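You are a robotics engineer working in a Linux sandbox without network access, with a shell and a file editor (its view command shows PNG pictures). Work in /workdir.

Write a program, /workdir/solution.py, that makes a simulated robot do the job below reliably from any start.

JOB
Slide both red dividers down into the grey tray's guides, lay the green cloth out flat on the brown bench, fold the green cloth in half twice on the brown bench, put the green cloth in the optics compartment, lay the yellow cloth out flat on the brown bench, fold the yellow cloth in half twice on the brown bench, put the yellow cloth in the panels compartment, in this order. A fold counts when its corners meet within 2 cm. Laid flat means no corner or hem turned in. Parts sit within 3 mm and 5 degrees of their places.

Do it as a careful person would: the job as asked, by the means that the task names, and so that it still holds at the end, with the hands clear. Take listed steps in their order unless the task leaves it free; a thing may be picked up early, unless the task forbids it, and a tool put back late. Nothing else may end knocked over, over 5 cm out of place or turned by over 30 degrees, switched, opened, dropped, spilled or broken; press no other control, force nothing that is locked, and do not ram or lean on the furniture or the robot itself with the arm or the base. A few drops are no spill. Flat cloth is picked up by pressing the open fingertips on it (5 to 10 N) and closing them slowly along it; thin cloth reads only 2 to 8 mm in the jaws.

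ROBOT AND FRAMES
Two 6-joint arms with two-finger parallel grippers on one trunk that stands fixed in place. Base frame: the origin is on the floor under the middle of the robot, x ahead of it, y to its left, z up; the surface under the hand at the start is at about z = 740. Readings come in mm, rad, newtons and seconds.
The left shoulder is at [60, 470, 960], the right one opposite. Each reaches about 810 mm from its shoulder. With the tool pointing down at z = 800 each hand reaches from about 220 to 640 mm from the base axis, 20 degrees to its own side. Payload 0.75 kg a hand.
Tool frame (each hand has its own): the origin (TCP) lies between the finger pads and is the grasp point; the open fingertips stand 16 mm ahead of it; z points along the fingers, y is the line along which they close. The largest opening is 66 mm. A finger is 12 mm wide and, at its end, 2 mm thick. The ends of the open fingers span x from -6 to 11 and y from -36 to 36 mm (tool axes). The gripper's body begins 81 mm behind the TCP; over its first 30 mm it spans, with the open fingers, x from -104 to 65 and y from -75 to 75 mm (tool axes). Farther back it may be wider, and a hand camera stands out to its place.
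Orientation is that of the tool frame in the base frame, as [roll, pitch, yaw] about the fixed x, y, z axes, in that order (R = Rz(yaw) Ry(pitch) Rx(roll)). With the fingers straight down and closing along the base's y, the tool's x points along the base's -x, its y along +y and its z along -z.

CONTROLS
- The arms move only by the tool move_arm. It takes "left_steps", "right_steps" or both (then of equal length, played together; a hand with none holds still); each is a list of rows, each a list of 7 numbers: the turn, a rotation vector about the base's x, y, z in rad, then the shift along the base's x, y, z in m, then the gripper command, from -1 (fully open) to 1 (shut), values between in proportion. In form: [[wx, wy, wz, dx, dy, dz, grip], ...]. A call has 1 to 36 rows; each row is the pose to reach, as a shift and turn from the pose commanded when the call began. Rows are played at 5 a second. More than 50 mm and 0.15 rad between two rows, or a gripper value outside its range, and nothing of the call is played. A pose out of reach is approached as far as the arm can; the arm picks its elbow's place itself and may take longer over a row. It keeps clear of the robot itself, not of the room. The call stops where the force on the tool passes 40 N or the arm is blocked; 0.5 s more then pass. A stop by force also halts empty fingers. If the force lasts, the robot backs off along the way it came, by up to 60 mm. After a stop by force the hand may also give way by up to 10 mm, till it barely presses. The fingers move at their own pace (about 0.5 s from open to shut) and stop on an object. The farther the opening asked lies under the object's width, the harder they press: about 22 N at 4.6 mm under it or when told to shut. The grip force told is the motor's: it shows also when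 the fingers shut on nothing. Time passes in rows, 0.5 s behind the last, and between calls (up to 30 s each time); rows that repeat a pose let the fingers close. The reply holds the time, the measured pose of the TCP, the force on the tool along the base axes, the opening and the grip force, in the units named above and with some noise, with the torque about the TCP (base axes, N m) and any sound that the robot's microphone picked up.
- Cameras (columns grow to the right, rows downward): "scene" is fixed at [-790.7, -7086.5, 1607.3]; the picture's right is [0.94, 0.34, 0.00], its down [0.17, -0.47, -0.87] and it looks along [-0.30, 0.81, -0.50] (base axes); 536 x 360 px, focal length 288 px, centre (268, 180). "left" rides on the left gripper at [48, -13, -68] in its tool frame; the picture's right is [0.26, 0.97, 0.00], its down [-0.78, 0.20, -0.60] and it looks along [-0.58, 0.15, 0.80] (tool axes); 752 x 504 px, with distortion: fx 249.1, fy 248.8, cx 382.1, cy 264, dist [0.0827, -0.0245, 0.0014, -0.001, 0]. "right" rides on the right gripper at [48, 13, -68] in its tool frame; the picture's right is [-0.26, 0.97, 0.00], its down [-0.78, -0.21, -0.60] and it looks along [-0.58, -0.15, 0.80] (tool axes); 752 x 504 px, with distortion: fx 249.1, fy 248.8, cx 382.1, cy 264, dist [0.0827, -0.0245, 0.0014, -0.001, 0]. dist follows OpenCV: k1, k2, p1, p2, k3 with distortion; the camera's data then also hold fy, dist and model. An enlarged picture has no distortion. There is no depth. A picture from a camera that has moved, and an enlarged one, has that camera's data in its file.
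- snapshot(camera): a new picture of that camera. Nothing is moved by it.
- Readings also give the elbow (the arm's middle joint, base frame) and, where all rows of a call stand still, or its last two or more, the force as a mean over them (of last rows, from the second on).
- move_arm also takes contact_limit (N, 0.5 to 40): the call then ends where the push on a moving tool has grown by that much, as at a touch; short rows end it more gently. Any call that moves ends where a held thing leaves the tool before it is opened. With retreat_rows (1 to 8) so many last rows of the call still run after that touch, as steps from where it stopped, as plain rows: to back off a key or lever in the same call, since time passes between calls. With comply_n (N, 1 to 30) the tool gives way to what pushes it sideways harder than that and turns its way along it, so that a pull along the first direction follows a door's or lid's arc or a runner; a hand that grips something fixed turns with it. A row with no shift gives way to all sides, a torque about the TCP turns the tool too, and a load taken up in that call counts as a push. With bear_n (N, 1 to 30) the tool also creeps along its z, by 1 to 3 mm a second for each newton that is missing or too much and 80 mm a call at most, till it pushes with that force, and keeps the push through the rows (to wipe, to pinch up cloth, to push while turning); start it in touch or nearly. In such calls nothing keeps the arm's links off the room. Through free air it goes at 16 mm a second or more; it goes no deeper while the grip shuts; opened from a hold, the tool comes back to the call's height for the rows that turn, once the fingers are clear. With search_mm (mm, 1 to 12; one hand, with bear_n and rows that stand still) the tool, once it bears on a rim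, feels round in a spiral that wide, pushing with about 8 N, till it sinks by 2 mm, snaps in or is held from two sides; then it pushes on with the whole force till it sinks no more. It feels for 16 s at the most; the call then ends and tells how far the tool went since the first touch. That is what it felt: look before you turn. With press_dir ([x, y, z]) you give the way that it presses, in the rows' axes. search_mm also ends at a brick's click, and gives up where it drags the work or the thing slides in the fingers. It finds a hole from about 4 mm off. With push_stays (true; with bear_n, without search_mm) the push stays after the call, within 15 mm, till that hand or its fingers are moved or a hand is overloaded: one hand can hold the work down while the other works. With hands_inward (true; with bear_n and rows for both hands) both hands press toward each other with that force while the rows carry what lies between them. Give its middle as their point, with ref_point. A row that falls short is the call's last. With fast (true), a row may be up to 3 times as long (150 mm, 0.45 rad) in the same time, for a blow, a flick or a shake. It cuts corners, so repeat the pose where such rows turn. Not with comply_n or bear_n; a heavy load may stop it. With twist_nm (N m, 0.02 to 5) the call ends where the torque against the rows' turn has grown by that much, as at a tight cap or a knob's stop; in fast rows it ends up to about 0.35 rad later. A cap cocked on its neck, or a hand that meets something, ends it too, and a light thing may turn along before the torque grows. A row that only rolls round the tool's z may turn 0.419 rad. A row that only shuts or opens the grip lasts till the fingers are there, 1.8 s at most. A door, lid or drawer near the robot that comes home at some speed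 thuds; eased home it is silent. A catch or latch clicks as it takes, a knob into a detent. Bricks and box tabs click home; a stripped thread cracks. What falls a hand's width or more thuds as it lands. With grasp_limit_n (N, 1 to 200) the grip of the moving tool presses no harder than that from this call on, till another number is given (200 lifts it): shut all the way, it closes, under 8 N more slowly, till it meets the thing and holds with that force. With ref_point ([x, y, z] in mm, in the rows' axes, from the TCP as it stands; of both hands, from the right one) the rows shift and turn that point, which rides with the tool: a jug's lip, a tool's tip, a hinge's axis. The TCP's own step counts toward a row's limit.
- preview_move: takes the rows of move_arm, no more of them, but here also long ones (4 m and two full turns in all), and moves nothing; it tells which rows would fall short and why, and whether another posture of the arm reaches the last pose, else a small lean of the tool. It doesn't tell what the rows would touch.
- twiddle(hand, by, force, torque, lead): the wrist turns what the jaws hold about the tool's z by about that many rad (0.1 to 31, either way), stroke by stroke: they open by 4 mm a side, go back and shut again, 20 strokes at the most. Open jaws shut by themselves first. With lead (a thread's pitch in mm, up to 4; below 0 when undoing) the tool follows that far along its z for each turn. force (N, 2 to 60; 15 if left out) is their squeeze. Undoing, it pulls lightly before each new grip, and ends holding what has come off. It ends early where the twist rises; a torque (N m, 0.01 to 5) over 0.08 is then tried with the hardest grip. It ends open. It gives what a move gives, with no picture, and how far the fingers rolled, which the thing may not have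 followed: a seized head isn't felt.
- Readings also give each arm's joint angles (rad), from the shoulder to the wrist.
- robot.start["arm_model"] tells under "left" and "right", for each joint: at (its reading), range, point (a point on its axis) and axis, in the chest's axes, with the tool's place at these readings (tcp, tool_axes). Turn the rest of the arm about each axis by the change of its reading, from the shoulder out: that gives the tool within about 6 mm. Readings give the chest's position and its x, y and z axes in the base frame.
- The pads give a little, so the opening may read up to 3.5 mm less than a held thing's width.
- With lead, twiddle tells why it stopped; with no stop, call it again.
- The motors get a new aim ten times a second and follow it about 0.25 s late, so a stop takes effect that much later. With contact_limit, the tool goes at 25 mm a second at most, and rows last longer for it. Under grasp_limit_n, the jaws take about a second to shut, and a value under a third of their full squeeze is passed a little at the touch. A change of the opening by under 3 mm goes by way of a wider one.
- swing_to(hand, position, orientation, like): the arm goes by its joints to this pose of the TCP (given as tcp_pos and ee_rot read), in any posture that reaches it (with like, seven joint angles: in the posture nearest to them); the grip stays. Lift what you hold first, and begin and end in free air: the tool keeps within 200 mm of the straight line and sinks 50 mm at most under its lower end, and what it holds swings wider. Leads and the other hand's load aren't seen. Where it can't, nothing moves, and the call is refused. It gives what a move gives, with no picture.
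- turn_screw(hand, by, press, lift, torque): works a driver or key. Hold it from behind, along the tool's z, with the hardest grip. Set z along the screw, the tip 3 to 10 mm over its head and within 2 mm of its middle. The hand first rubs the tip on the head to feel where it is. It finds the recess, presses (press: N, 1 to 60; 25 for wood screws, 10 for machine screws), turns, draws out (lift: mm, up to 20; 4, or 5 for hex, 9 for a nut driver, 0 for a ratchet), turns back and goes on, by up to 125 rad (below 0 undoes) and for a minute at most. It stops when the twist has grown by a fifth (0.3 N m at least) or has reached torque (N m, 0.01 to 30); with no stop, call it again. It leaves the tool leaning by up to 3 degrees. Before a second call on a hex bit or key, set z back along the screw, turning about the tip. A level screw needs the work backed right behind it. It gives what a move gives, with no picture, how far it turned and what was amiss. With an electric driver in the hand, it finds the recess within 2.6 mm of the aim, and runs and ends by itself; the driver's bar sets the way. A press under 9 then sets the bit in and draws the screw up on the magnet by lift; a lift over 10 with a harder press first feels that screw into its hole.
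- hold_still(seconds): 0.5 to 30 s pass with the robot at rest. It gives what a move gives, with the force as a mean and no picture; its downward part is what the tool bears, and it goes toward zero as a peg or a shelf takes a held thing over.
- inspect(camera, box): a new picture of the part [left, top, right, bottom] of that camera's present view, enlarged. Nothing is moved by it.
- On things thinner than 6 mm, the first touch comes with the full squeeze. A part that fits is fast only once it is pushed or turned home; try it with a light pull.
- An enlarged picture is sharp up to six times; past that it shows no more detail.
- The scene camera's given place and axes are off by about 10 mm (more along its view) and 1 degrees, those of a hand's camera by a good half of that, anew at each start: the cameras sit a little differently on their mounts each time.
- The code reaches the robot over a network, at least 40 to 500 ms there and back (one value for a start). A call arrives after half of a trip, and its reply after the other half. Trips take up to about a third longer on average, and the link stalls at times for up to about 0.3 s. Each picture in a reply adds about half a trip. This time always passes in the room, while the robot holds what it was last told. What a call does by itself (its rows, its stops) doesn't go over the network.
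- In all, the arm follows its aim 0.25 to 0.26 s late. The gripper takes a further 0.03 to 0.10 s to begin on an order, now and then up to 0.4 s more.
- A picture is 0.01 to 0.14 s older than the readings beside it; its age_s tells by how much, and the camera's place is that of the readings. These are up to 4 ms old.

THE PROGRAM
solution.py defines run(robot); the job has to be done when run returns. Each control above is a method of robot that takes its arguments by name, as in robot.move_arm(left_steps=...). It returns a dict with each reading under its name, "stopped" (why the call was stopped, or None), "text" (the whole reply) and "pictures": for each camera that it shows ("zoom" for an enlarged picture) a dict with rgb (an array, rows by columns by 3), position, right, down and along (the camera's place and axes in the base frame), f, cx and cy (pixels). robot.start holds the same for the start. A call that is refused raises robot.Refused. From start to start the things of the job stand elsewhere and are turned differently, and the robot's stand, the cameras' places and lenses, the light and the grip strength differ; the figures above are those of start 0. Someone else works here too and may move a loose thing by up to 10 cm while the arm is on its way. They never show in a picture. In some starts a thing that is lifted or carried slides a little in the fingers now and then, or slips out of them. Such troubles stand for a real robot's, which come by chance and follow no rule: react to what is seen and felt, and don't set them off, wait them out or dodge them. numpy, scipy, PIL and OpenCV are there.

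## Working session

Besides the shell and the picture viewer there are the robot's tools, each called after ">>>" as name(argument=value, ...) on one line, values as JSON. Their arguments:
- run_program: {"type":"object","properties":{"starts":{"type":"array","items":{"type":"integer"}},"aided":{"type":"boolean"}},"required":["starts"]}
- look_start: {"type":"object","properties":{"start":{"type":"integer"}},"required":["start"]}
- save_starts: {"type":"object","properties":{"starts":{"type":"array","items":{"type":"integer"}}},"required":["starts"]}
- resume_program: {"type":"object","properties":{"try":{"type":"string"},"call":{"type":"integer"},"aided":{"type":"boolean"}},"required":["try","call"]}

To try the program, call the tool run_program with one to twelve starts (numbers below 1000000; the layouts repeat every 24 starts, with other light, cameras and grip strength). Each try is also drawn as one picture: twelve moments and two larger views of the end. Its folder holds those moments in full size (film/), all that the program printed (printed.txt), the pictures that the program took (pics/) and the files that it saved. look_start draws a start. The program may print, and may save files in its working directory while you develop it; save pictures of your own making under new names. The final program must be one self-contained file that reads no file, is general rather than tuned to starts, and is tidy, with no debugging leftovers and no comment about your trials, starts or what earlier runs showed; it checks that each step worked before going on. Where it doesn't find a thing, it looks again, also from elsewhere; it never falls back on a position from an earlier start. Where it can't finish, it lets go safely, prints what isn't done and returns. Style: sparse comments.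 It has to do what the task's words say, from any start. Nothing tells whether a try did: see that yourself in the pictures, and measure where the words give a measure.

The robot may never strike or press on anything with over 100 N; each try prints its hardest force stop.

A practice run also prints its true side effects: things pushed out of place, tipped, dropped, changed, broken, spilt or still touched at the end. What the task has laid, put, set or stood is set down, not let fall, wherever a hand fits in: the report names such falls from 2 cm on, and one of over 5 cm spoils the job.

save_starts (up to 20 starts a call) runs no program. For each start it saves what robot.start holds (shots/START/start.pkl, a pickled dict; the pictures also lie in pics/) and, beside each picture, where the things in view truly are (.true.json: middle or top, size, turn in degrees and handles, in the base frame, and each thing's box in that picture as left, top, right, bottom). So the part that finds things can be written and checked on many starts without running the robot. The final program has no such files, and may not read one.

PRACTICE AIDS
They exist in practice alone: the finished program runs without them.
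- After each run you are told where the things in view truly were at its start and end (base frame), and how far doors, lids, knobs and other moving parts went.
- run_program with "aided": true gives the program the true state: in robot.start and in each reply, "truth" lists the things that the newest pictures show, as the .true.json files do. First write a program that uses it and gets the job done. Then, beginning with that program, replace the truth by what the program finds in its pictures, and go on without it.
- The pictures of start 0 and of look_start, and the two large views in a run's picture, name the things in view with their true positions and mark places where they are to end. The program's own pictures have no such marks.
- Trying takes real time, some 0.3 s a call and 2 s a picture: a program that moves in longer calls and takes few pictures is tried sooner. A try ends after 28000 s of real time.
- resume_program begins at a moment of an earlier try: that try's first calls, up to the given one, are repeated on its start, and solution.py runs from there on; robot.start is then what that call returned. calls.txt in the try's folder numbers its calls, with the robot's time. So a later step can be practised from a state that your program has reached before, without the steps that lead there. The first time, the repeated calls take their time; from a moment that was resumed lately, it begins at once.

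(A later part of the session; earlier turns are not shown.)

```bash
cd /workdir; ls; ls src dev; wc -l src/*.py; cat dev/build.py
```

```text
dev
pics
runs
shots
solution.py
src
start0
dev:
__pycache__
build.py
cl.sh
dbg.py
ex0.py
grips.py
grips2.py
lib0.py
mont.py
old_p8.py
old_p9.py
poses.pkl
queue.txt
rec.py
res.sh
results.txt
sheets.py
show.sh
sol.py
sum.sh
t1.py
t10.py
t11.py
t12.py
t13.py
t14.py
t15.py
t16.py
t17.py
t18.py
t2.py
t3.py
t4.py
t5.py
t6.py
t7.py
t8.py
t9.py
vis0.py
x1.py
x10.py
x11.py
x12.py
x13.py
x14.py
x15.py
x16.py
x17.py
x18.py
x19.py
x2.py
x20.py
x21.py
x22.py
x23.py
x24.py
x25.py
x26.py
x27.py
x28.py
x29.py
x3.py
x30.py
x31.py
x4.py
x5.py
x6.py
x7.py
x8.py
x9.py

src:
p0_base.py
p1_arm.py
p2_view.py
p3_survey.py
p4_cell.py
p5_dividers.py
p6_insert.py
p7_sheet.py
p8_hands.py
p9_cloth.py
pa_fold.py
pb_run.py
   145 src/p0_base.py
   308 src/p1_arm.py
   237 src/p2_view.py
   137 src/p3_survey.py
   146 src/p4_cell.py
   125 src/p5_dividers.py
   283 src/p6_insert.py
   124 src/p7_sheet.py
   259 src/p8_hands.py
   236 src/p9_cloth.py
   154 src/pa_fold.py
    59 src/pb_run.py
  2213 total
import sys,glob,re
def build(final=False,extra=None,upto=None):
    parts=sorted(glob.glob('/workdir/src/p*.py'))
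    txt=[open(p).read().rstrip()+'\n' for p in parts]
    if final:
        s='\n\n'.join(txt)
        return ''.join(l for l in s.splitlines(True) if not l.rstrip().endswith('#dbg'))
    s='\n\n'.join(txt)+'\n\n'+open('/workdir/dev/dbg.py').read()
    for e in extra or []: s+='\n\n'+open(e).read()
    if extra: s+='\n\n_run=run\ndef run(robot):\n    import traceback\n    try: _run(robot)\n    except Exception as e: trace("CRASH",traceback.format_exc()); print("CRASH",repr(e)[:100])\n'
    return s
if __name__=='__main__':
    a=sys.argv[1:]
    s=build('--final' in a,[x for x in a if not x.startswith('--')])
    compile(s,'solution.py','exec'); open('/workdir/solution.py','w').write(s); print('built',len(s.splitlines()),'lines')
```

```bash
cd /workdir; cat src/p0*.py src/p1*.py
```

```text
"""Sets two dividers into a tray, then spreads, folds and stows two cloths.

Lengths are in mm and angles in rad. The arms' readings are corrected by a model that is
fitted, at each start, to the edges of the bench, the tray and the fingers in the pictures.
"""
from contextlib import suppress
from itertools import permutations

import cv2
import numpy as np
from scipy.ndimage import gaussian_filter1d, map_coordinates
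from scipy.spatial.transform import Rotation

BENCH_Z = 740.0
TRAY_HALF = np.array([201.0, 94.0, 17.0])
TRAY_FLOOR = BENCH_Z + 4
SLOT_OFFSET = 20.7
COMPARTMENT_OFFSET = 112.0
COMPARTMENT_HALF = np.array([85.0, 90.0])
DIVIDER_HALF = np.array([89.5, 6.0, 22.0])
MAX_OPENING = 66.0
UP = np.array([0.0, 0.0, 1.0])
TOOL_DOWN = np.diag([-1.0, 1.0, -1.0])


class Failure(Exception):
    """A step that could not be completed."""


def vec(*values):
    return np.array(values, float)


def norm(v):
    return np.linalg.norm(v, axis=-1)


def unit(v):
    return v / np.maximum(norm(v), 1e-12)[..., None]


def wrap(angle, period=2 * np.pi):
    return (angle + period / 2) % period - period / 2


def heading(v):
    return np.arctan2(v[..., 1], v[..., 0])


def direction(angle):
    return np.stack([np.cos(angle), np.sin(angle)], -1)


def across(v):
    return np.stack([-v[..., 1], v[..., 0]], -1)


def raised(xy, height=0.0):
    """The point at this height above the bench."""
    xy = np.asarray(xy, float)[..., :2]
    return np.concatenate([xy, np.full(xy.shape[:-1] + (1,), BENCH_Z + height)], -1)


def ring(xy, radius):
    return raised(xy[:2] + radius * direction(np.arange(8) * np.pi / 4))


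def rot(w):
    return Rotation.from_rotvec(w).as_matrix()


def rot_z(angle):
    return rot(UP * angle)


def rotvec(R):
    return Rotation.from_matrix(R).as_rotvec()


def apply(R, v):
    return (R @ v[..., None])[..., 0]


def orthonormal(R):
    u, _, v = np.linalg.svd(R)
    return u @ v


def tool_rotation(yaw, lean=(0.0, 0.0)):
    """Fingers down and the camera facing yaw, then the fingertips swung by the vector lean."""
    return rot(vec(lean[1], -lean[0], 0)) @ rot_z(yaw) @ TOOL_DOWN


def yaw_and_lean(R):
    lean = unit(R[:2, 2]) * np.arccos(np.clip(-R[2, 2], -1, 1))
    return heading(-(rot(vec(-lean[1], lean[0], 0)) @ R)[:, 0]), lean


CORNER_SIGNS = np.array([[x, y, z] for x in (-1, 1) for y in (-1, 1) for z in (-1, 1)], float)


class Box:
    def __init__(self, centre, R, half):
        self.centre, self.R, self.half = np.array(centre, float), R, np.array(half, float)

    def corners(self):
        return self.centre + (CORNER_SIGNS * self.half) @ self.R.T

    def local(self, points):
        return (points - self.centre) @ self.R

    def moved(self, shift, turn=(0.0, 0.0, 0.0)):
        return Box(self.centre + shift, rot(np.array(turn, float)) @ self.R, self.half)

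    def clearance(self, xy):
        """Distance in the plan from the box's footprint, negative inside."""
        axes = unit(self.R[:2, 0])
        axes = np.stack([axes, across(axes)], 1)
        half = np.abs((self.corners() - self.centre)[:, :2] @ axes).max(0)
        d = np.abs((np.asarray(xy)[..., :2] - self.centre[:2]) @ axes) - half
        return norm(np.maximum(d, 0)) + np.minimum(d.max(-1), 0)

    def outline(self, eye):
        """Corner index pairs of the silhouette, ordered so that their planes face outward."""
        seen, corners, pairs = self.local(eye), self.corners(), []
        for i, signs in enumerate(CORNER_SIGNS):
            for axis in range(3):
                faces = np.delete(signs * seen > self.half, axis)
                if signs[axis] < 0 and faces[0] != faces[1]:
                    j = i + (4 >> axis)
                    inward = np.cross(corners[i] - eye, corners[j] - eye) @ (self.centre - eye) > 0
                    pairs.append((j, i) if inward else (i, j))
        return np.array(pairs, int).reshape(-1, 2)


def robust_fit(residuals, x, spread, scale, prior=0.0, weight=1.0, steps=3):
    """Gauss-Newton with a Cauchy loss of width scale and a Gaussian prior of this spread."""
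    x, spread = np.array(x, float), np.array(spread, float)
    for _ in range(steps):
        r = residuals(x)
        J = np.stack([(residuals(x + d) - r) / 1e-4 for d in np.diag(spread * 1e-4)], 1)
        w = weight / (scale ** 2 + r ** 2)
        H = J.T @ (J * w[:, None]) + np.eye(len(x))
        x -= spread * np.linalg.solve(H, J.T @ (w * r) + (x - prior) / spread)
    return x
JOINTS = [0, 1, 3, 4, 5, 6]
TIP = vec(3, 0, 16)
# Joint offsets, sag of four joints, shift and tilt of the shoulder, shift and turn of the camera.
ERROR_SPREAD = np.r_[0.03, 0.03, 0.03, 0.07, 0.05, 0.09, [0.006] * 4, 15, 10, 10, 0.015, 0.015,
                     1.0, 1.0, 1.5, [0.007] * 3]

# How far a joint trails its command by friction, sinks under the arm's weight, and gives to 1 N mm.
DEAD_BAND = vec(4.3, 10, 7, 1, 2, 4) / 1000
SAG = vec(0, 7, 5.5, 0, 3, 0) / 1000
GIVE = 4e-6

# Spheres round a hand, from its fingertips: centre and radius.
HAND_SPHERES = np.array([[0, 0, -15, 25], [0, 25, -60, 33], [0, -25, -60, 33], [0, 50, -108, 30], [0, -50, -108, 30],
                         [-75, 0, -112, 35], [-85, 0, -150, 35], [42, 0, -92, 28], [0, 0, -115, 50], [0, 0, -170, 45],
                         [0, 0, -216, 45]], float)
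# The robot keeps its hands ahead of its stand, up to this height.
STAND_FRONT, STAND_TOP = 168.0, 900.0


class Arm:
    """One arm's kinematics. Poses are those of the point between the fingertips' ends."""

    def __init__(self, name, start):
        model, chest = start["arm_model"][name], np.array(start["chest position"])
        self.name = name
        self.side = 1 if name == "left" else -1
        self.at = np.array(model["at"])[JOINTS]
        self.limits = np.array(model["range"])[JOINTS]
        self.axes = unit(np.array(model["axis"])[JOINTS])
        self.points = np.array(model["point"])[JOINTS] + chest
        self.tcp = np.array(model["tcp"]) + chest
        self.shoulder = self.points[1]
        upper = self.points[2] - self.shoulder
        self.links = norm(np.diff([self.shoulder, self.points[2], self.points[4], self.tcp], axis=0))
        self.crank = np.arctan2(norm(upper[:2]), upper[2]) - self.at[1]
        self.errors = np.zeros(len(ERROR_SPREAD))
        self.read(start)
        self.lead, self.aimed = np.zeros(6), self.fine_q
        camera = start["pictures"][name]
        self.told_mount = (self.read_R.T @ (camera["position"] - self.read_p), self.read_R.T @ camera_axes(camera))
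        self.mount = self.told_mount
        self.opening, self.push = MAX_OPENING, 0.0

    def read(self, reply):
        self.q = np.array(reply[self.name + "_joint angles"])[JOINTS]
        self.read_p = np.array(reply[self.name + "_tcp_pos"], float)
        self.read_R = Rotation.from_euler("xyz", reply[self.name + "_ee_rot"]).as_matrix()
        self.fine_q = self.joints(self.read_p, self.read_R)[0]
        self.width = reply[self.name + "_width"]
        self.force = np.array(reply[self.name + "_wrist_force"], float)

    def follow(self, picture):
        """Brings the pose up to date from the camera's place in a new picture."""
        self.read_R = camera_axes(picture) @ self.told_mount[1].T
        self.read_p = picture["position"] - self.read_R @ self.told_mount[0]
        self.fine_q = self.joints(self.read_p, self.read_R)[0]

    def posture(self, q):
        """Joint axes, points on them, and the weight's torque about each."""
        R, t, axes, points = np.eye(3), np.zeros(3), [], []
        for axis, point, turn in zip(self.axes, self.points, rot(self.axes * (q - self.at)[:, None])):
            axes.append(R @ axis)
            points.append(R @ point + t)
            t, R = t + R @ (point - turn @ point), R @ turn
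        axes, points = np.array(axes), np.array(points)
        masses = (points[[1, 2, 4]] + [points[2], points[4], R @ self.tcp + t]) / 2
        levers = np.array([(masses[first:] - points[j]).sum(0) for j, first in enumerate([0, 0, 1, 1, 2, 2])])
        return axes, points, (np.cross(levers, -UP) * axes).sum(1) / [300, 300, 300, 100, 100, 100]

    def true_camera(self, posture, p, R, errors):
        """The camera's true pose from its told one; takes stacks of poses as well."""
        axes, points, torque = posture
        offsets = errors[:6] + torque * np.r_[0, errors[6:10], 0]
        p, R = p + R @ errors[15:18], R @ rot(errors[18:21])
        for j in range(5, -1, -1):
            turn = rot(axes[..., j, :] * offsets[..., j, None])
            p, R = points[..., j, :] + apply(turn, p - points[..., j, :]), turn @ R
        tilt = rot(np.r_[errors[13:15], 0])
        return self.shoulder + apply(tilt, p - self.shoulder) + errors[10:13], tilt @ R

    def true_pose(self, q, p, R):
        p, R = self.true_camera(self.posture(q), p + R @ self.told_mount[0], R @ self.told_mount[1], self.errors)
        R = R @ self.mount[1].T
        return p + R @ (TIP - self.mount[0]), R

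    @property
    def pose(self):
        return self.true_pose(self.q, self.read_p, self.read_R)

    @property
    def tip(self):
        return self.pose[0]

    def joints(self, tcp, R):
        """Joint angles for a pose as read, and the reach left over."""
        upper, fore, hand = self.links
        w = tcp - hand * R[:, 2] - self.shoulder
        spare = upper + fore - norm(w)
        d = np.clip(norm(w), 50, upper + fore - 1e-3)
        line, swing = np.arctan2(norm(w[:2]), w[2]), heading(w)
        lift = line - np.arccos((upper ** 2 + d ** 2 - fore ** 2) / (2 * upper * d)) - self.crank
        slope = line + np.arccos((fore ** 2 + d ** 2 - upper ** 2) / (2 * fore * d))
        along = np.r_[np.sin(slope) * direction(swing), np.cos(slope)]
        level = np.r_[across(direction(swing)), 0]
        hinge = unit(np.cross(along, R[:, 2]))
        roll = np.arctan2(np.cross(level, hinge) @ along, level @ hinge)
        spin = np.arctan2(np.cross(hinge, R[:, 1]) @ R[:, 2], hinge @ R[:, 1])
        pitch = np.arccos(np.clip(along @ R[:, 2], -1, 1))
        return vec(swing, lift, slope - lift, roll, pitch, spin) * [-self.side, 1, 1, -self.side, 1, -self.side], spare

    def reading_for(self, tip, R, rounds=2):
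        """The pose to read when the fingertips truly are at this one."""
        read_p, read_R = tip - R @ TIP, R
        for _ in range(rounds):
            true_p, true_R = self.true_pose(self.joints(read_p, read_R)[0], read_p, read_R)
            turn = R @ true_R.T
            read_p, read_R = tip + turn @ (read_p - true_p), turn @ read_R
        return read_p, read_R

    def commands(self, rows):
        """The present command, then those under which the soft joints follow these poses and push down."""
        self.lead = np.clip(self.lead + self.aimed - self.fine_q, -DEAD_BAND, DEAD_BAND)
        self.aimed, aims = self.fine_q, []
        for p, R, _, push in [(self.read_p, self.read_R, self.opening, self.push)] + rows:
            q = self.joints(p, R)[0]
            self.lead = np.clip(self.lead + 6 * (q - self.aimed), -DEAD_BAND, DEAD_BAND)
            self.aimed = q
            axes, points, torque = self.posture(q)
            levers = np.cross(axes, p + R @ TIP - points)[:, 2]
            turns = axes * (self.lead - SAG * torque - GIVE * push * levers)[:, None]
            aims.append((p + np.cross(turns, p - points).sum(0), rot(turns.sum(0)) @ R))
        return aims

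    def arrived(self, origin, stopped):
        """A joint that has moved far trails by its dead band, wherever it came to rest."""
        slid = np.clip(np.abs(self.fine_q - origin) / (5 * DEAD_BAND), 0, 1)
        self.aimed = self.aimed + slid * (self.fine_q - self.aimed)
        if stopped:
            self.lead, self.aimed, self.push = np.zeros(6), self.fine_q, 0.0

    def ease(self, tip, R, exact=False):
        """How well a pose can be taken: below 0 it can't, from 1 on with room to spare."""
        q, spare = self.joints(*(self.reading_for(tip, R, 1) if exact else (tip - R @ TIP, R)))
        room = np.minimum(q - self.limits[:, 0], self.limits[:, 1] - q).min()
        return min((spare - (6 if exact else 14)) / 20, (room - 0.15) / 0.3, (q[4] - 0.25) / 0.3,
                   (1.5 - abs(q[3])) / 0.5, stand_gap(tip, R) / 20)

    def within_reach(self, p, R):
        q, spare = self.joints(p, R)
        return spare > -2 and (q > self.limits[:, 0]).all() and (q < self.limits[:, 1]).all()

    def spheres(self, tip, R):
        """Spheres round the hand and the forearm."""
        elbow, wrist = self.posture(self.joints(tip - R @ TIP, R)[0])[1][[2, 4]]
        return np.vstack([hand_spheres(tip, R), np.c_[np.linspace(wrist, elbow, 6)[1:], np.full(5, 45)]])

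    def bearing(self, point):
        return heading(point[:2] - self.shoulder[:2])

    def reaching(self, tip, yaw, max_lean=0.65, wanted=0.6, lean=(0.0, 0.0), outward=None):
        """The orientation nearest to the one asked in which the point is reached, or None."""
        outward = direction(self.bearing(tip)) if outward is None else outward
        best, found = 0.0, None
        for extra in sorted(np.arange(-0.3, max_lean + 0.01, 0.05), key=abs):
            total = np.array(lean) + extra * outward
            if norm(total) <= max_lean + 0.01:
                R = tool_rotation(yaw, total)
                ease = self.ease(tip, R)
                if ease >= wanted:
                    return R
                if ease > best:
                    best, found = ease, R
        return found

    def between(self, start, end, share):
        """Poses on the way, turning so that the wrist doesn't pass its limit."""
        states = []
        for p, R in (start, end):
            yaw, lean = yaw_and_lean(R)
            bearing = self.bearing(p - R[:, 2] * self.links[2])
            states.append(np.r_[p, bearing + wrap(yaw - bearing), lean])
        return [(s[:3], tool_rotation(s[3], s[4:])) for s in states[0] + np.outer(share, states[1] - states[0])]


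def camera_axes(picture):
    return orthonormal(np.stack([picture["right"], picture["down"], picture["along"]], 1))


def grip_value(opening):
    return float(np.clip(1 - 2 * opening / MAX_OPENING, -1, 1))


def hand_spheres(tip, R):
    return np.c_[tip + HAND_SPHERES[:, :3] @ R.T, HAND_SPHERES[:, 3]]


def spheres_gap(a, b):
    return (norm(a[:, None, :3] - b[:, :3]) - a[:, 3, None] - b[:, 3]).min()


def hands_gap(pose, other):
    return spheres_gap(hand_spheres(*pose[:2]), hand_spheres(*other[:2]))


def stand_gap(tip, R):
    x, _, z, radius = hand_spheres(tip, R)[:-1].T
    return (np.maximum(x - STAND_FRONT, z - STAND_TOP) - radius).min()


class Motion:
    """Moves the hands, in true coordinates."""

    def __init__(self, robot):
        self.robot = robot
        self.left, self.right = self.arms = [Arm(name, robot.start) for name in ("left", "right")]
        self.stopped = None

    def other(self, arm):
        return self.left if arm is self.right else self.right

    def note(self, reply):
        self.stopped = reply["stopped"]
        for arm in self.arms:
            arm.read(reply)
        trace_reply(self, reply)  #dbg

    def play(self, tracks, **options):
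        """Plays, for each arm, rows of (position, orientation, opening, push) in its readings' terms.

        Cloth that shifts in the fingers can end a call as if it had left them; the rows then go on.
        """
        for _ in range(5):
            if self.send(tracks, **options) or "left the tool" not in self.stopped:
                break
            done = np.argmin(np.sum([[norm(row[0] - arm.read_p) + abs(row[2] - arm.width) for row in track]
                                     for arm, track in tracks.items()], 0))
            tracks = {arm: track[done:] for arm, track in tracks.items()}
        return not self.stopped

    def send(self, tracks, **options):
        origins = {arm: arm.fine_q for arm in tracks}
        aims = {arm: arm.commands(track) for arm, track in tracks.items()}
        for first in range(0, max(map(len, tracks.values())), 36):
            steps = {}
            for arm, track in tracks.items():
                (p0, R0), *poses = aims[arm][first:first + 37]
                openings = [row[2] for row in track[first:first + 36]]
                steps[arm.name + "_steps"] = [[*map(float, np.r_[rotvec(R @ R0.T), (p - p0) / 1000]), grip_value(w)]
                                              for (p, R), w in zip(poses, openings)]
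                arm.opening, arm.push = track[first:first + 36][-1][2:]
            trace_call(steps, options)  #dbg
            reply = self.robot.move_arm(**steps, **options)
            self.note(reply)
            if "out of reach" in reply["text"] and any(norm(arm.read_p - track[:first + 36][-1][0]) > 20
                                                       for arm, track in tracks.items()):
                self.stopped = self.stopped or "fell short"
            if self.stopped:
                break
        for arm in tracks:
            arm.arrived(origins[arm], self.stopped)
        return not self.stopped

    def move(self, paths, step=35.0, turn=0.125, rest=0, push=0.0, **options):
        """Takes each arm along its waypoints (tip, R) or (tip, R, opening), all in time; rests with a push."""
        legs = max(map(len, paths.values()))
        last = {arm: (*arm.pose, arm.opening) for arm in paths}
        tracks = {arm: [] for arm in paths}
        least_gap = min(8, hands_gap(self.left.pose, self.right.pose) - 2)
        for leg in range(legs):
            goals = {arm: (*path[min(leg, len(path) - 1)], last[arm][2])[:3] for arm, path in paths.items()}
            count = 1
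            while True:
                rows, need, ways = {}, 0.0, {arm: [arm.pose] * count for arm in self.arms}
                share = np.arange(1, count + 1) / count
                for arm, goal in goals.items():
                    ways[arm] = arm.between(last[arm][:2], goal[:2], share)
                    poses = [arm.reading_for(*pose) for pose in ways[arm]]
                    rows[arm] = [(*pose, last[arm][2] + s * (goal[2] - last[arm][2]), 0.0) for pose, s in zip(poses, share)]
                    chain = (tracks[arm][-1:] or [(arm.read_p, arm.read_R)]) + poses
                    for a, b in zip(chain, chain[1:]):
                        need = max(need, norm(b[0] - a[0]) / step, norm(rotvec(b[1] @ a[1].T)) / turn)
                if need <= 1.03:
                    break
                if count > 150:
                    raise Failure(f"no smooth way for the {' and '.join(arm.name for arm in paths)} arm")
                count = max(count + 1, min(int(count * need), 4 * count + 8))
            if min(map(hands_gap, *ways.values())) < least_gap:
                raise Failure("the hands would meet")
            for arm in paths:
                if not all(arm.within_reach(*row[:2]) for row in rows[arm][min(2, count - 1):]):
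                    raise Failure(f"the way is out of the {arm.name} arm's reach")
                tracks[arm] += rows[arm]
            last = goals
        return self.play({arm: track + [(*track[-1][:3], push)] * rest for arm, track in tracks.items()}, **options)

    def settle(self, goals, within=1.5, tries=3):
        """Corrects what the soft joints leave of the way to these poses; height counts less."""
        for _ in range(tries):
            off = {arm: [goal] for arm, goal in goals.items() if norm((goal[0] - arm.tip) * [1, 1, 0.5]) > within}
            if not off or not self.move(off, rest=1):
                break

    def set_opening(self, openings, rows=1, **options):
        return self.play({arm: [(arm.read_p, arm.read_R, w, arm.push) for w in np.linspace(arm.opening, goal, rows + 1)[1:]]
                          for arm, goal in openings.items()}, **options)

    def wait(self, seconds):
        self.note(self.robot.hold_still(seconds=seconds))
```

```bash
cd /workdir; cat src/p7*.py src/p8*.py
```

```text
CLOTH_SIDE = 262.0


class Tip:
    """A point that stands out of a silhouette."""

    def __init__(self, index, xy, outward, angle):
        self.index, self.xy, self.outward, self.angle, self.held = index, xy, outward, angle, False
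        # Where a fold crosses a hem the outline is blunt; a corner is square or sharper.
        self.trust = 0.5 * np.clip((2.2 - angle) / 0.55, 0.1, 1)


class Sheet:
    """A cloth's silhouette on the bench, with its outline anticlockwise at every mm."""

    def __init__(self, views, colour, tray, centre, reach=380.0, cell=1.5, height=2.0):
        self.views, self.colour, self.plan = views, colour, Plan(centre, reach, cell)
        cloth, bare = np.zeros((2,) + self.plan.xy.shape[:2], bool)
        on_tray = tray.clearance(self.plan.xy) < 4
        for view in views:
            masks, laid = view.masks(), self.plan.lookup(view, height)
            cloth |= laid(masks[colour])
            bare |= laid(masks["wood"] & ~masks[colour]) | on_tray & laid(~masks[colour] & ~view.fingers(3))
        parts = blobs(opened(cloth & ~bare, 1), 300 / cell ** 2)
        if not parts:
            raise Failure(f"the {colour} cloth isn't in sight")
        self.mask = parts[0]
        self.outline = evenly_spaced(self.plan.world(max(contours(self.mask, cv2.RETR_EXTERNAL), key=len)[::-1]))
        self.sure = sample(grown(bare, 5 / cell), self.plan.cells(self.outline))
        self.points = self.plan.xy[self.mask]
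        self.centre, self.cover = self.points.mean(0), len(self.points) * (cell / CLOTH_SIDE) ** 2

    def tips(self, *first):
        """The outline's convex points: those of the indices given, then the sharpest first."""
        loop, tips = self.outline, []
        chords = [(np.roll(loop, span, 0) - loop, np.roll(loop, -span, 0) - loop) for span in (14, 28)]
        angles = np.mean([(heading(back) - heading(on)) % (2 * np.pi) for back, on in chords], 0)
        for i in [*first, *np.argsort(angles)]:
            if angles[i] > 2.5 and len(tips) > 2:
                break
            if all(abs(wrap(i - tip.index, len(loop))) > 35 for tip in tips):
                tips.append(Tip(i, loop[i], -unit(unit(chords[1][0][i]) + unit(chords[1][1][i])), angles[i]))
        return tips

    def waviness(self, a, b):
        """How far the outline strays from the straight line, from one tip on to another."""
        part = np.roll(self.outline, -a.index, 0)[:(b.index - a.index) % len(self.outline)]
        return np.abs((part - a.xy) @ across(unit(b.xy - a.xy))).max()

    def measures(self):
        """The corners of its quadrangle, the sides' lengths, and how far the outline keeps off each corner."""
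        corners = quadrangle(self.outline)
        return corners, norm(np.roll(corners, -1, 0) - corners), norm(self.outline[:, None] - corners).min(0)

    def edge(self, index):
        """A point of the outline, and the way out of the cloth there."""
        before, point, after = self.outline[(index + np.array([-10, 0, 10])) % len(self.outline)]
        return point, across(unit(before - after))

    def rim_seen(self, view):
        """Where a view shows the cloth's edge against the bench."""
        masks = view.masks()
        pixels = np.vstack([np.zeros((0, 2))] + contours(masks[self.colour]))
        keep = sample(grown(masks["wood"] & ~masks[self.colour], 4) & ~view.fingers(5), pixels) & view.shows(pixels, 3)
        return view.on_plane(pixels[keep], 2.0)[:, :2]

    def motion_seen(self, views, xy, radius, spread, shift=(0.0, 0.0)):
        """How the outline round this point has moved, as a function of points, and how well it fits then."""
        points = np.vstack([self.rim_seen(view) for view in views])
        points = points[norm(points - xy - shift) < radius]
        points = points[np.unique(np.rint(points / 1.5), axis=0, return_index=True)[1]]
        normals = across(unit(np.roll(self.outline, 3, 0) - np.roll(self.outline, -3, 0)))
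        x = start = np.r_[shift, 0]

        def undone(y):
            return xy + (points - xy - y[:2]) @ rot_z(y[2])[:2, :2]

        for scale in (16, 8, 4, 2, 1.5) if len(points) > 15 else ():
            nearest = norm(undone(x)[:, None] - self.outline).argmin(1)
            x = robust_fit(lambda y: ((undone(y) - self.outline[nearest]) * normals[nearest]).sum(1), x, spread,
                           scale, start, 20 / len(points) * max(1, scale / 3) ** 2, steps=2)
        misfit = np.median(norm(undone(x) - self.outline[nearest])) if len(points) > 15 else np.inf
        trace("motion", x[:2], np.degrees(x[2]), misfit, len(points))  #dbg
        return lambda point: xy + x[:2] + rot_z(x[2])[:2, :2] @ (point - xy), misfit


def evenly_spaced(loop):
    loop = gaussian_filter1d(loop, 1.0, axis=0, mode="wrap")
    loop = np.vstack([loop, loop[:1]])
    way = np.r_[0, np.cumsum(norm(np.diff(loop, axis=0)))]
    at = np.arange(0, way[-1])
    return np.stack([np.interp(at, way, loop[:, 0]), np.interp(at, way, loop[:, 1])], 1)


def quadrangle(outline):
    """The corners of the four lines that follow an outline best: far left, near left, near right, far right."""
    centre, yaw, half = rectangle(outline)
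    if abs(yaw) > np.pi / 4:
        yaw, half = wrap(yaw, np.pi / 2), half[::-1]
    lines = []
    for k in range(4):
        normal = direction(yaw + k * np.pi / 2)
        along, out = (outline - centre) @ across(normal), (outline - centre) @ normal
        keep = (np.abs(along) < 0.85 * half[1 - k % 2]) & (out > 0.6 * half[k % 2])
        x = vec(half[k % 2], 0)
        for scale in (10, 4, 2):
            x = robust_fit(lambda y: out[keep] - y[0] - y[1] * along[keep], x, [50, 0.3], scale, prior=x)
        lines.append(np.r_[normal - x[1] * across(normal), x[0]])
    return np.array([centre + np.linalg.solve([a[:2], b[:2]], [a[2], b[2]]) for a, b in zip(lines, lines[1:] + lines[:1])])


def overshoot(outline, corners):
    """How far an outline stands out of a quadrangle."""
    return ((corners - outline[:, None]) * across(unit(np.roll(corners, -1, 0) - corners))).sum(2).max()


def hang_length(view, colour, top):
    """How far a cloth hangs below the point that holds it."""
    parts = blobs(view.masks()[colour], 60)
    if not parts:
        raise Failure(f"the {colour} cloth isn't in sight")
    rays, facing = view.rays(np.vstack(contours(parts[0]))) @ view.R.T, unit((top - view.p) * [1, 1, 0])
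    points = view.p + rays * ((top - view.p) @ facing / np.maximum(rays @ facing, 1e-3))[:, None]
    return top[2] - points[:, 2].min()
PINCH_PUSH, SMOOTH_PUSH = 7.0, 5.0
SCOOP_GAP = 8.0
MOST_TILT = 0.3
LIFTED_X = 385.0
CORNER_INSET = 13
# How deep a hem, the doubled cloth's end and the folded cloth are scooped, and how far they then stand out of the hand.
HEM_DEPTH, HEM_OVERHANG = 24.0, 17.0
END_DEPTH, END_OVERHANG = 26.0, 6.0
PACK_DEPTH, PACK_OVERHANG = 20.0, 14.0


class Grip:
    """A way to take cloth: the open fingers stand either side of xy, along the line jaw.

    In a scoop the finger that jaw points to stands a step lower, on the bare bench, and pushes the
    edge, with all its layers, against the other one. Fingers that both stand on cloth take its top layer.
    """

    def __init__(self, xy, jaw, opening, strictness=1.0, steps=(0.0, 0.0), facing=(0.0, 0.0), trust=0.0):
        self.xy, self.jaw, self.opening, self.strictness, self.steps = xy, jaw, opening, strictness, steps
        self.facing, self.trust, self.scoops = facing, trust, any(steps)


def scoop(edge, outward, depth, facing=(0.0, 0.0), steps=(1.0, 0.0)):
    return Grip(edge - outward * (depth - SCOOP_GAP) / 2, outward, depth + SCOOP_GAP, 3.5, steps, facing, 1.0)


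def tilt_turn(outward, step, opening):
    """The turn that sets the outer finger this step lower."""
    return rot(min(step / max(opening, 1), MOST_TILT) * np.cross(UP, outward))


def hem_grips(sheet, first, last):
    """Scoops at both ends of the hem between these indices of the outline, the hands facing each other."""
    along, grips = unit(sheet.outline[last] - sheet.outline[first]), []
    for index, way in ((first, 1), (last, -1)):
        edge, outward = sheet.edge(index + way * CORNER_INSET)[0], sheet.edge(index + way * 24)[1]
        grips.append(scoop(edge, unit(outward - across(along)), HEM_DEPTH, way * along))
    return grips


def tip_grip(tip):
    return Grip(tip.xy - 15 * tip.outward, across(tip.outward), 38, trust=tip.trust)


def top_grip(tip):
    return Grip(tip.xy - 38 * tip.outward, across(tip.outward), 44, 0.5, trust=tip.trust)


class Hands:
    """The ways of taking, carrying and laying down cloth."""

    def __init__(self, cell):
        self.cell = cell

    def grip_poses(self, arm, grip):
        """Costs and poses with the jaws level, as near to the grip's line as the reach allows."""
        tip, facing, options = raised(grip.xy), heading(across(grip.jaw)), []
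        for yaw in facing + np.arange(24) * np.pi / 12:
            for lean in (0, 0.15, -0.15, 0.3, -0.3, 0.45, -0.45, 0.6, -0.6):
                cost = grip.strictness * abs(wrap(yaw - facing, np.pi)) + 1.5 * abs(abs(lean) - 0.3 * (not grip.scoops)) \
                    + 0.15 * abs(wrap(yaw - arm.bearing(tip)))
                R = tool_rotation(yaw, lean * direction(yaw))
                if cost < 3.6 and direction(yaw) @ grip.facing >= 0 and min(arm.ease(tip, R), arm.ease(tip + 30 * UP, R)) > 0.25 \
                        and self.can_stand(tip, R, grip.opening):
                    options.append((cost, tip, R))
        return sorted(options, key=lambda option: option[0])

    def can_stand(self, tip, R, opening):
        """Whether both fingers are on the bench or in the tray, with nothing of the hand on the tray's rim."""
        scene = self.cell.scene
        fingers = tip + np.array([[x, side * (opening / 2 + y), z] for side in (1, -1)
                                  for x, y, z in ((5, 2, 0), (-5, 2, 0), (-20, 17, -38), (13, 17, -38))]) @ R.T
        body = tip + np.array([[x, y, -97] for x in (-104, 65) for y in (-60, 0, 60)]) @ R.T
        gaps = scene.tray.clearance(fingers)
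        return (gaps.min() > 4 or gaps.max() < -8) and scene.bench.clearance(fingers[[0, 1, 4, 5]]).max() < 2 \
            and np.maximum(scene.tray.clearance(body), body[:, 2] - BENCH_Z - 50).min() > 4

    def plan(self, grips):
        """The cost of the best poses for these grips that keep the arms apart, and the poses; or None."""
        cell = self.cell
        left, right = ([(cost, (tip, R), arm.spheres(tip, R)) for cost, tip, R in
                        (self.grip_poses(arm, grips[arm])[:40] if arm in grips else [(0, *cell.rest_pose(arm))])]
                       for arm in cell.arms)
        for a, b in sorted(((a, b) for a in left for b in right), key=lambda pair: pair[0][0] + pair[1][0]):
            if spheres_gap(a[2], b[2]) > 25:
                return a[0] + b[0], {arm: pose for arm, pose in zip(cell.arms, (a[1], b[1])) if arm in grips}
        return None

    def take(self, grips, sheet=None, floor=0.0):
        """Takes the cloth with these grips; a hand that misses tries again, wider.

        Given the sheet, a close look first makes sure that it still lies as it did.
        """
        cell, plan = self.cell, self.plan(grips)
        if not plan:
            raise Failure("the cloth is out of reach")
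        idle = {arm: cell.rest_pose(arm) for arm in cell.arms}
        for wider in (0, 5, 12):
            poses, openings, outwards = {}, {}, {}
            for arm, (tip, R) in plan[1].items():
                if not wider or not self.holds(arm):
                    outward = outwards[arm] = grips[arm].scoops * np.sign(R[:2, 1] @ grips[arm].jaw) * R[:, 1]
                    openings[arm] = min(grips[arm].opening + wider, MAX_OPENING)
                    poses[arm] = tip + floor * UP - outward * wider / 2, tilt_turn(outward, grips[arm].steps[0], openings[arm]) @ R
            if poses:
                cell.go(idle | {arm: (tip + 30 * UP, R, openings[arm]) for arm, (tip, R) in poses.items()}, height=90, rest=1)
                if sheet:
                    poses = {arm: (tip + self.shift(sheet, arm, tip), R) for arm, (tip, R) in poses.items()}
                self.pinch(poses, outwards, {arm: grips[arm].steps for arm in poses})
            idle = {}
        trace_miss(self, grips)  #dbg
        self.check_hold(grips)

    def shift(self, sheet, arm, tip):
        moved, misfit = sheet.motion_seen([self.cell.snap(arm)], tip[:2], 40, [4, 4, 0.02])
        shift = moved(tip[:2]) - tip[:2]
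        if misfit > 4 or norm(shift) > 16:
            raise Failure("the cloth has moved")
        return np.r_[shift, 0]

    def pinch(self, poses, outwards, steps):
        """Presses the open fingertips down, closes them, in a scoop toward the inner one, and lifts a little."""
        cell, above = self.cell, {arm: (tip + 12 * UP, R) for arm, (tip, R) in poses.items()}
        cell.move({arm: [pose] for arm, pose in above.items()}, step=14, rest=1)
        cell.settle(above, within=1.3, tries=2)
        cell.move({arm: [(tip + (2 + 5 * norm(R[:2, 2])) * UP, R)] for arm, (tip, R) in poses.items()},
                  step=5, rest=2, push=PINCH_PUSH)
        slides, tracks = {arm: -outwards[arm] * arm.opening / 2 for arm in poses}, {arm: [] for arm in poses}
        rows = max(int(arm.opening / (2.7 if any(steps[arm]) else 5)) for arm in poses)
        for arm in poses:
            level = tilt_turn(outwards[arm], outwards[arm] @ arm.pose[1][:, 1] * -arm.pose[1][2, 1], 1).T @ arm.read_R
            for share in np.minimum(np.arange(1, rows + 3) / rows, 1):
                R = tilt_turn(outwards[arm], np.interp(share, [0, 1], steps[arm]), max((1 - share) * arm.opening, 12)) @ level
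                tracks[arm].append((arm.read_p + share * slides[arm] + (arm.read_R - R) @ TIP, R, (1 - share) * arm.opening, PINCH_PUSH))
        cell.play(tracks)
        trace("closed", [((arm.tip - poses[arm][0] - slides[arm]).round(1).tolist(), arm.width) for arm in poses])  #dbg
        cell.move({arm: [(tip + 1.2 * slides[arm] + 20 * UP, R)] for arm, (tip, R) in poses.items()}, step=7, rest=1)
        trace("took", [(arm.name[0], arm.width, int(np.degrees(yaw_and_lean(R)[0])), round(float(norm(yaw_and_lean(R)[1])), 2)) for arm, (tip, R) in poses.items()])  #dbg

    @staticmethod
    def holds(arm):
        return arm.opening == 0 and arm.width > 0.5

    def check_hold(self, arms):
        for arm in arms:
            if not self.holds(arm):
                raise Failure(f"the {arm.name} hand doesn't hold the cloth")

    @staticmethod
    def held_pose(arm, tip, yaw, lean=(0.0, 0.0), wanted=0.6):
        lean = min(lean[0], (tip[0] - STAND_FRONT - 94) / 100), lean[1]
        R = arm.reaching(tip, yaw, max_lean=0.95, lean=lean, wanted=wanted)
        if R is None:
            raise Failure(f"the cloth is out of the {arm.name} hand's reach")
        return tip, R

    def release(self, arms, outward, sweep=20.0):
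        """Opens toward the held edge, then wipes it over while rising."""
        paths, outward = {}, np.r_[outward, 0]
        for arm in arms:
            tip, R = arm.pose
            opened_at = tip + 9 * outward + 2 * UP
            paths[arm] = [(*self.held_pose(arm, opened_at + shift, *yaw_and_lean(R), wanted=0.3), 20)
                          for shift in (0, sweep * outward + 12 * UP, sweep * outward + 60 * UP)]
        self.cell.move({arm: path[:1] for arm, path in paths.items()}, step=3.5, rest=1)
        self.cell.move({arm: path[1:] for arm, path in paths.items()}, step=11)

    def smooth(self, poses, outwards, reach=34.0):
        """Holds the cloth down with one finger while the other one strokes its edge flat."""
        cell = self.cell
        ways = {arm: np.sign(R[:2, 1] @ outwards[arm]) * R[:, 1] for arm, (_, R) in poses.items()}
        poses = {arm: (tip, tilt_turn(ways[arm], -2.5, reach) @ R) for arm, (tip, R) in poses.items()}
        cell.move({arm: [(tip + 35 * UP, R, 0), (tip + 12 * UP, R)] for arm, (tip, R) in poses.items()}, step=14, rest=1)
        cell.move({arm: [(tip + (3 + 5 * norm(R[:2, 2])) * UP, R)] for arm, (tip, R) in poses.items()}, step=5, rest=2, push=SMOOTH_PUSH)
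        openings = np.minimum(np.arange(5, reach + 12, 5), reach)
        cell.play({arm: [(arm.read_p + (ways[arm] / 2 + 0.03 * UP) * w, arm.read_R, w, SMOOTH_PUSH) for w in openings] for arm in poses})
        cell.move({arm: [(arm.tip + 40 * UP, R)] for arm, (tip, R) in poses.items()}, step=12)

    def smooth_here(self, spots, outward):
        """Smooths from these spots, with the hands turned as they are."""
        poses = {}
        for arm, xy in spots.items():
            yaw = yaw_and_lean(arm.pose[1])[0]
            R = arm.reaching(raised(xy), yaw, wanted=0.25, outward=direction(yaw) * np.sign(direction(yaw - arm.bearing(xy))[0]))
            if R is not None:
                poses[arm] = raised(xy), R
        if poses:
            self.smooth(poses, dict.fromkeys(poses, outward))

    def pair_poses(self, middle, span, yaws, turn=0.0, lean=(0.0, 0.0)):
        """Both hands this far apart, the left one at left when turn is 0, their fingers leaning inward."""
        way = across(direction(turn))
        for inward in np.interp(span, [140, 230], [0.5, 0.2]) + np.arange(5) * 0.1:
            poses = {arm: self.held_pose(arm, middle + np.r_[way, 0] * arm.side * span / 2, yaws[arm],
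                                         np.array(lean) - way * arm.side * inward) for arm in self.cell.arms}
            if hands_gap(*poses.values()) > 22:
                break
        return poses

    def move_pair(self, steps, **options):
        self.cell.move({arm: [poses[arm] for poses in steps] for arm in self.cell.arms}, **options)

    def lift_pair(self, middle):
        """Carries what both hands hold to hang across the robot's front; gives the hands' yaws there."""
        left, right = arms = self.cell.arms
        start, span = (left.tip + right.tip) / 2, norm(left.tip - right.tip)
        turn = wrap(heading(left.tip - right.tip) - np.pi / 2)
        now = {arm: arm.bearing(arm.tip) + wrap(yaw_and_lean(arm.pose[1])[0] - arm.bearing(arm.tip)) for arm in arms}
        rise = {arm: self.held_pose(arm, raised(arm.tip, 70), *yaw_and_lean(arm.pose[1])) for arm in arms}
        for kept in (1, 0.6, 0.3, 0):
            yaws = {arm: arm.side * np.clip(arm.side * kept * (now[arm] - turn), -2.4, 0.9) for arm in arms}
            with suppress(Failure):
                steps = [self.pair_poses(start + (middle - start) * vec(share, share, high), span,
                                         {arm: now[arm] + share * (yaws[arm] - now[arm]) for arm in arms}, turn * (1 - share))
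                         for share, high in ((0.15, 0.6), (0.45, 0.9), (0.75, 1), (1, 1))]
                self.move_pair([rise] + steps, step=26)
                trace("lifted", kept, np.degrees([turn, *yaws.values()]).round(), span, left.width, right.width)  #dbg
                return yaws
        raise Failure("the hands can't lift the cloth together")

    def pair_way(self, way, y, yaws):
        """Poses along (x, height, forward lean), with the hands turned toward the front if they must be."""
        span = norm(self.cell.left.tip - self.cell.right.tip)
        for share in (1, 0.6, 0.3, 0):
            with suppress(Failure):
                steps = [self.pair_poses(raised((x, y), height), span, {arm: share * yaws[arm] for arm in yaws}, lean=(lean, 0))
                         for x, height, lean in way]
                if min(hands_gap(*poses.values()) for poses in steps) > 10:
                    return steps
        raise Failure("the hands can't lay the cloth together")

    def fling(self, y, near, yaws):
        """Swings the hanging cloth forward and brings it down toward the robot, trailing."""
        steps = self.pair_way([(LIFTED_X, 300, 0.4), (505, 300, 0.45), (628, 300, 0.5), (628, 300, 0.5), (540, 217, 0.5),
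                               (451, 133, 0.5), (near + 70, 50, 0.4), (near + 22, 16, 0.15), (near, 10, 0)], y, yaws)
        self.move_pair(steps[:1], rest=2)
        self.move_pair(steps[1:-2], step=140, turn=0.4, fast=True)
        self.move_pair(steps[-2:], step=18, rest=1)

    def drape(self, y, edge, far, yaws):
        """Lets the cloth down in front of the bench and draws it up over the edge, so that it trails flat."""
        steps = self.pair_way([(edge - 28, 300, -0.4), (edge - 20, 165, -0.5), (edge + 45, 85, -0.5), (edge + 130, 38, -0.35),
                               (far - 30, 16, -0.1), (far, 11, 0)], y, yaws)
        self.move_pair(steps, step=26, rest=1)

    def stretch(self, most):
        """Draws the hands apart step by step till the cloth holds them back."""
        left, right = arms = self.cell.arms
        way, span = unit(left.tip - right.tip), norm(left.tip - right.tip)
        if span > most - 12:
            return
        for _ in range(14):
            self.cell.move({arm: [(arm.tip + arm.side * 9 * way, arm.pose[1])] for arm in arms}, step=5)
            before, span = span, norm(left.tip - right.tip)
            if span - before < 9 or span > most - 9 or not all(map(self.holds, arms)):
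                break
        self.cell.move({arm: [(arm.tip - arm.side * (18 - span + before) / 2 * way, arm.pose[1])] for arm in arms})
        trace("stretch", span, norm(left.tip - right.tip), left.width, right.width)  #dbg
```

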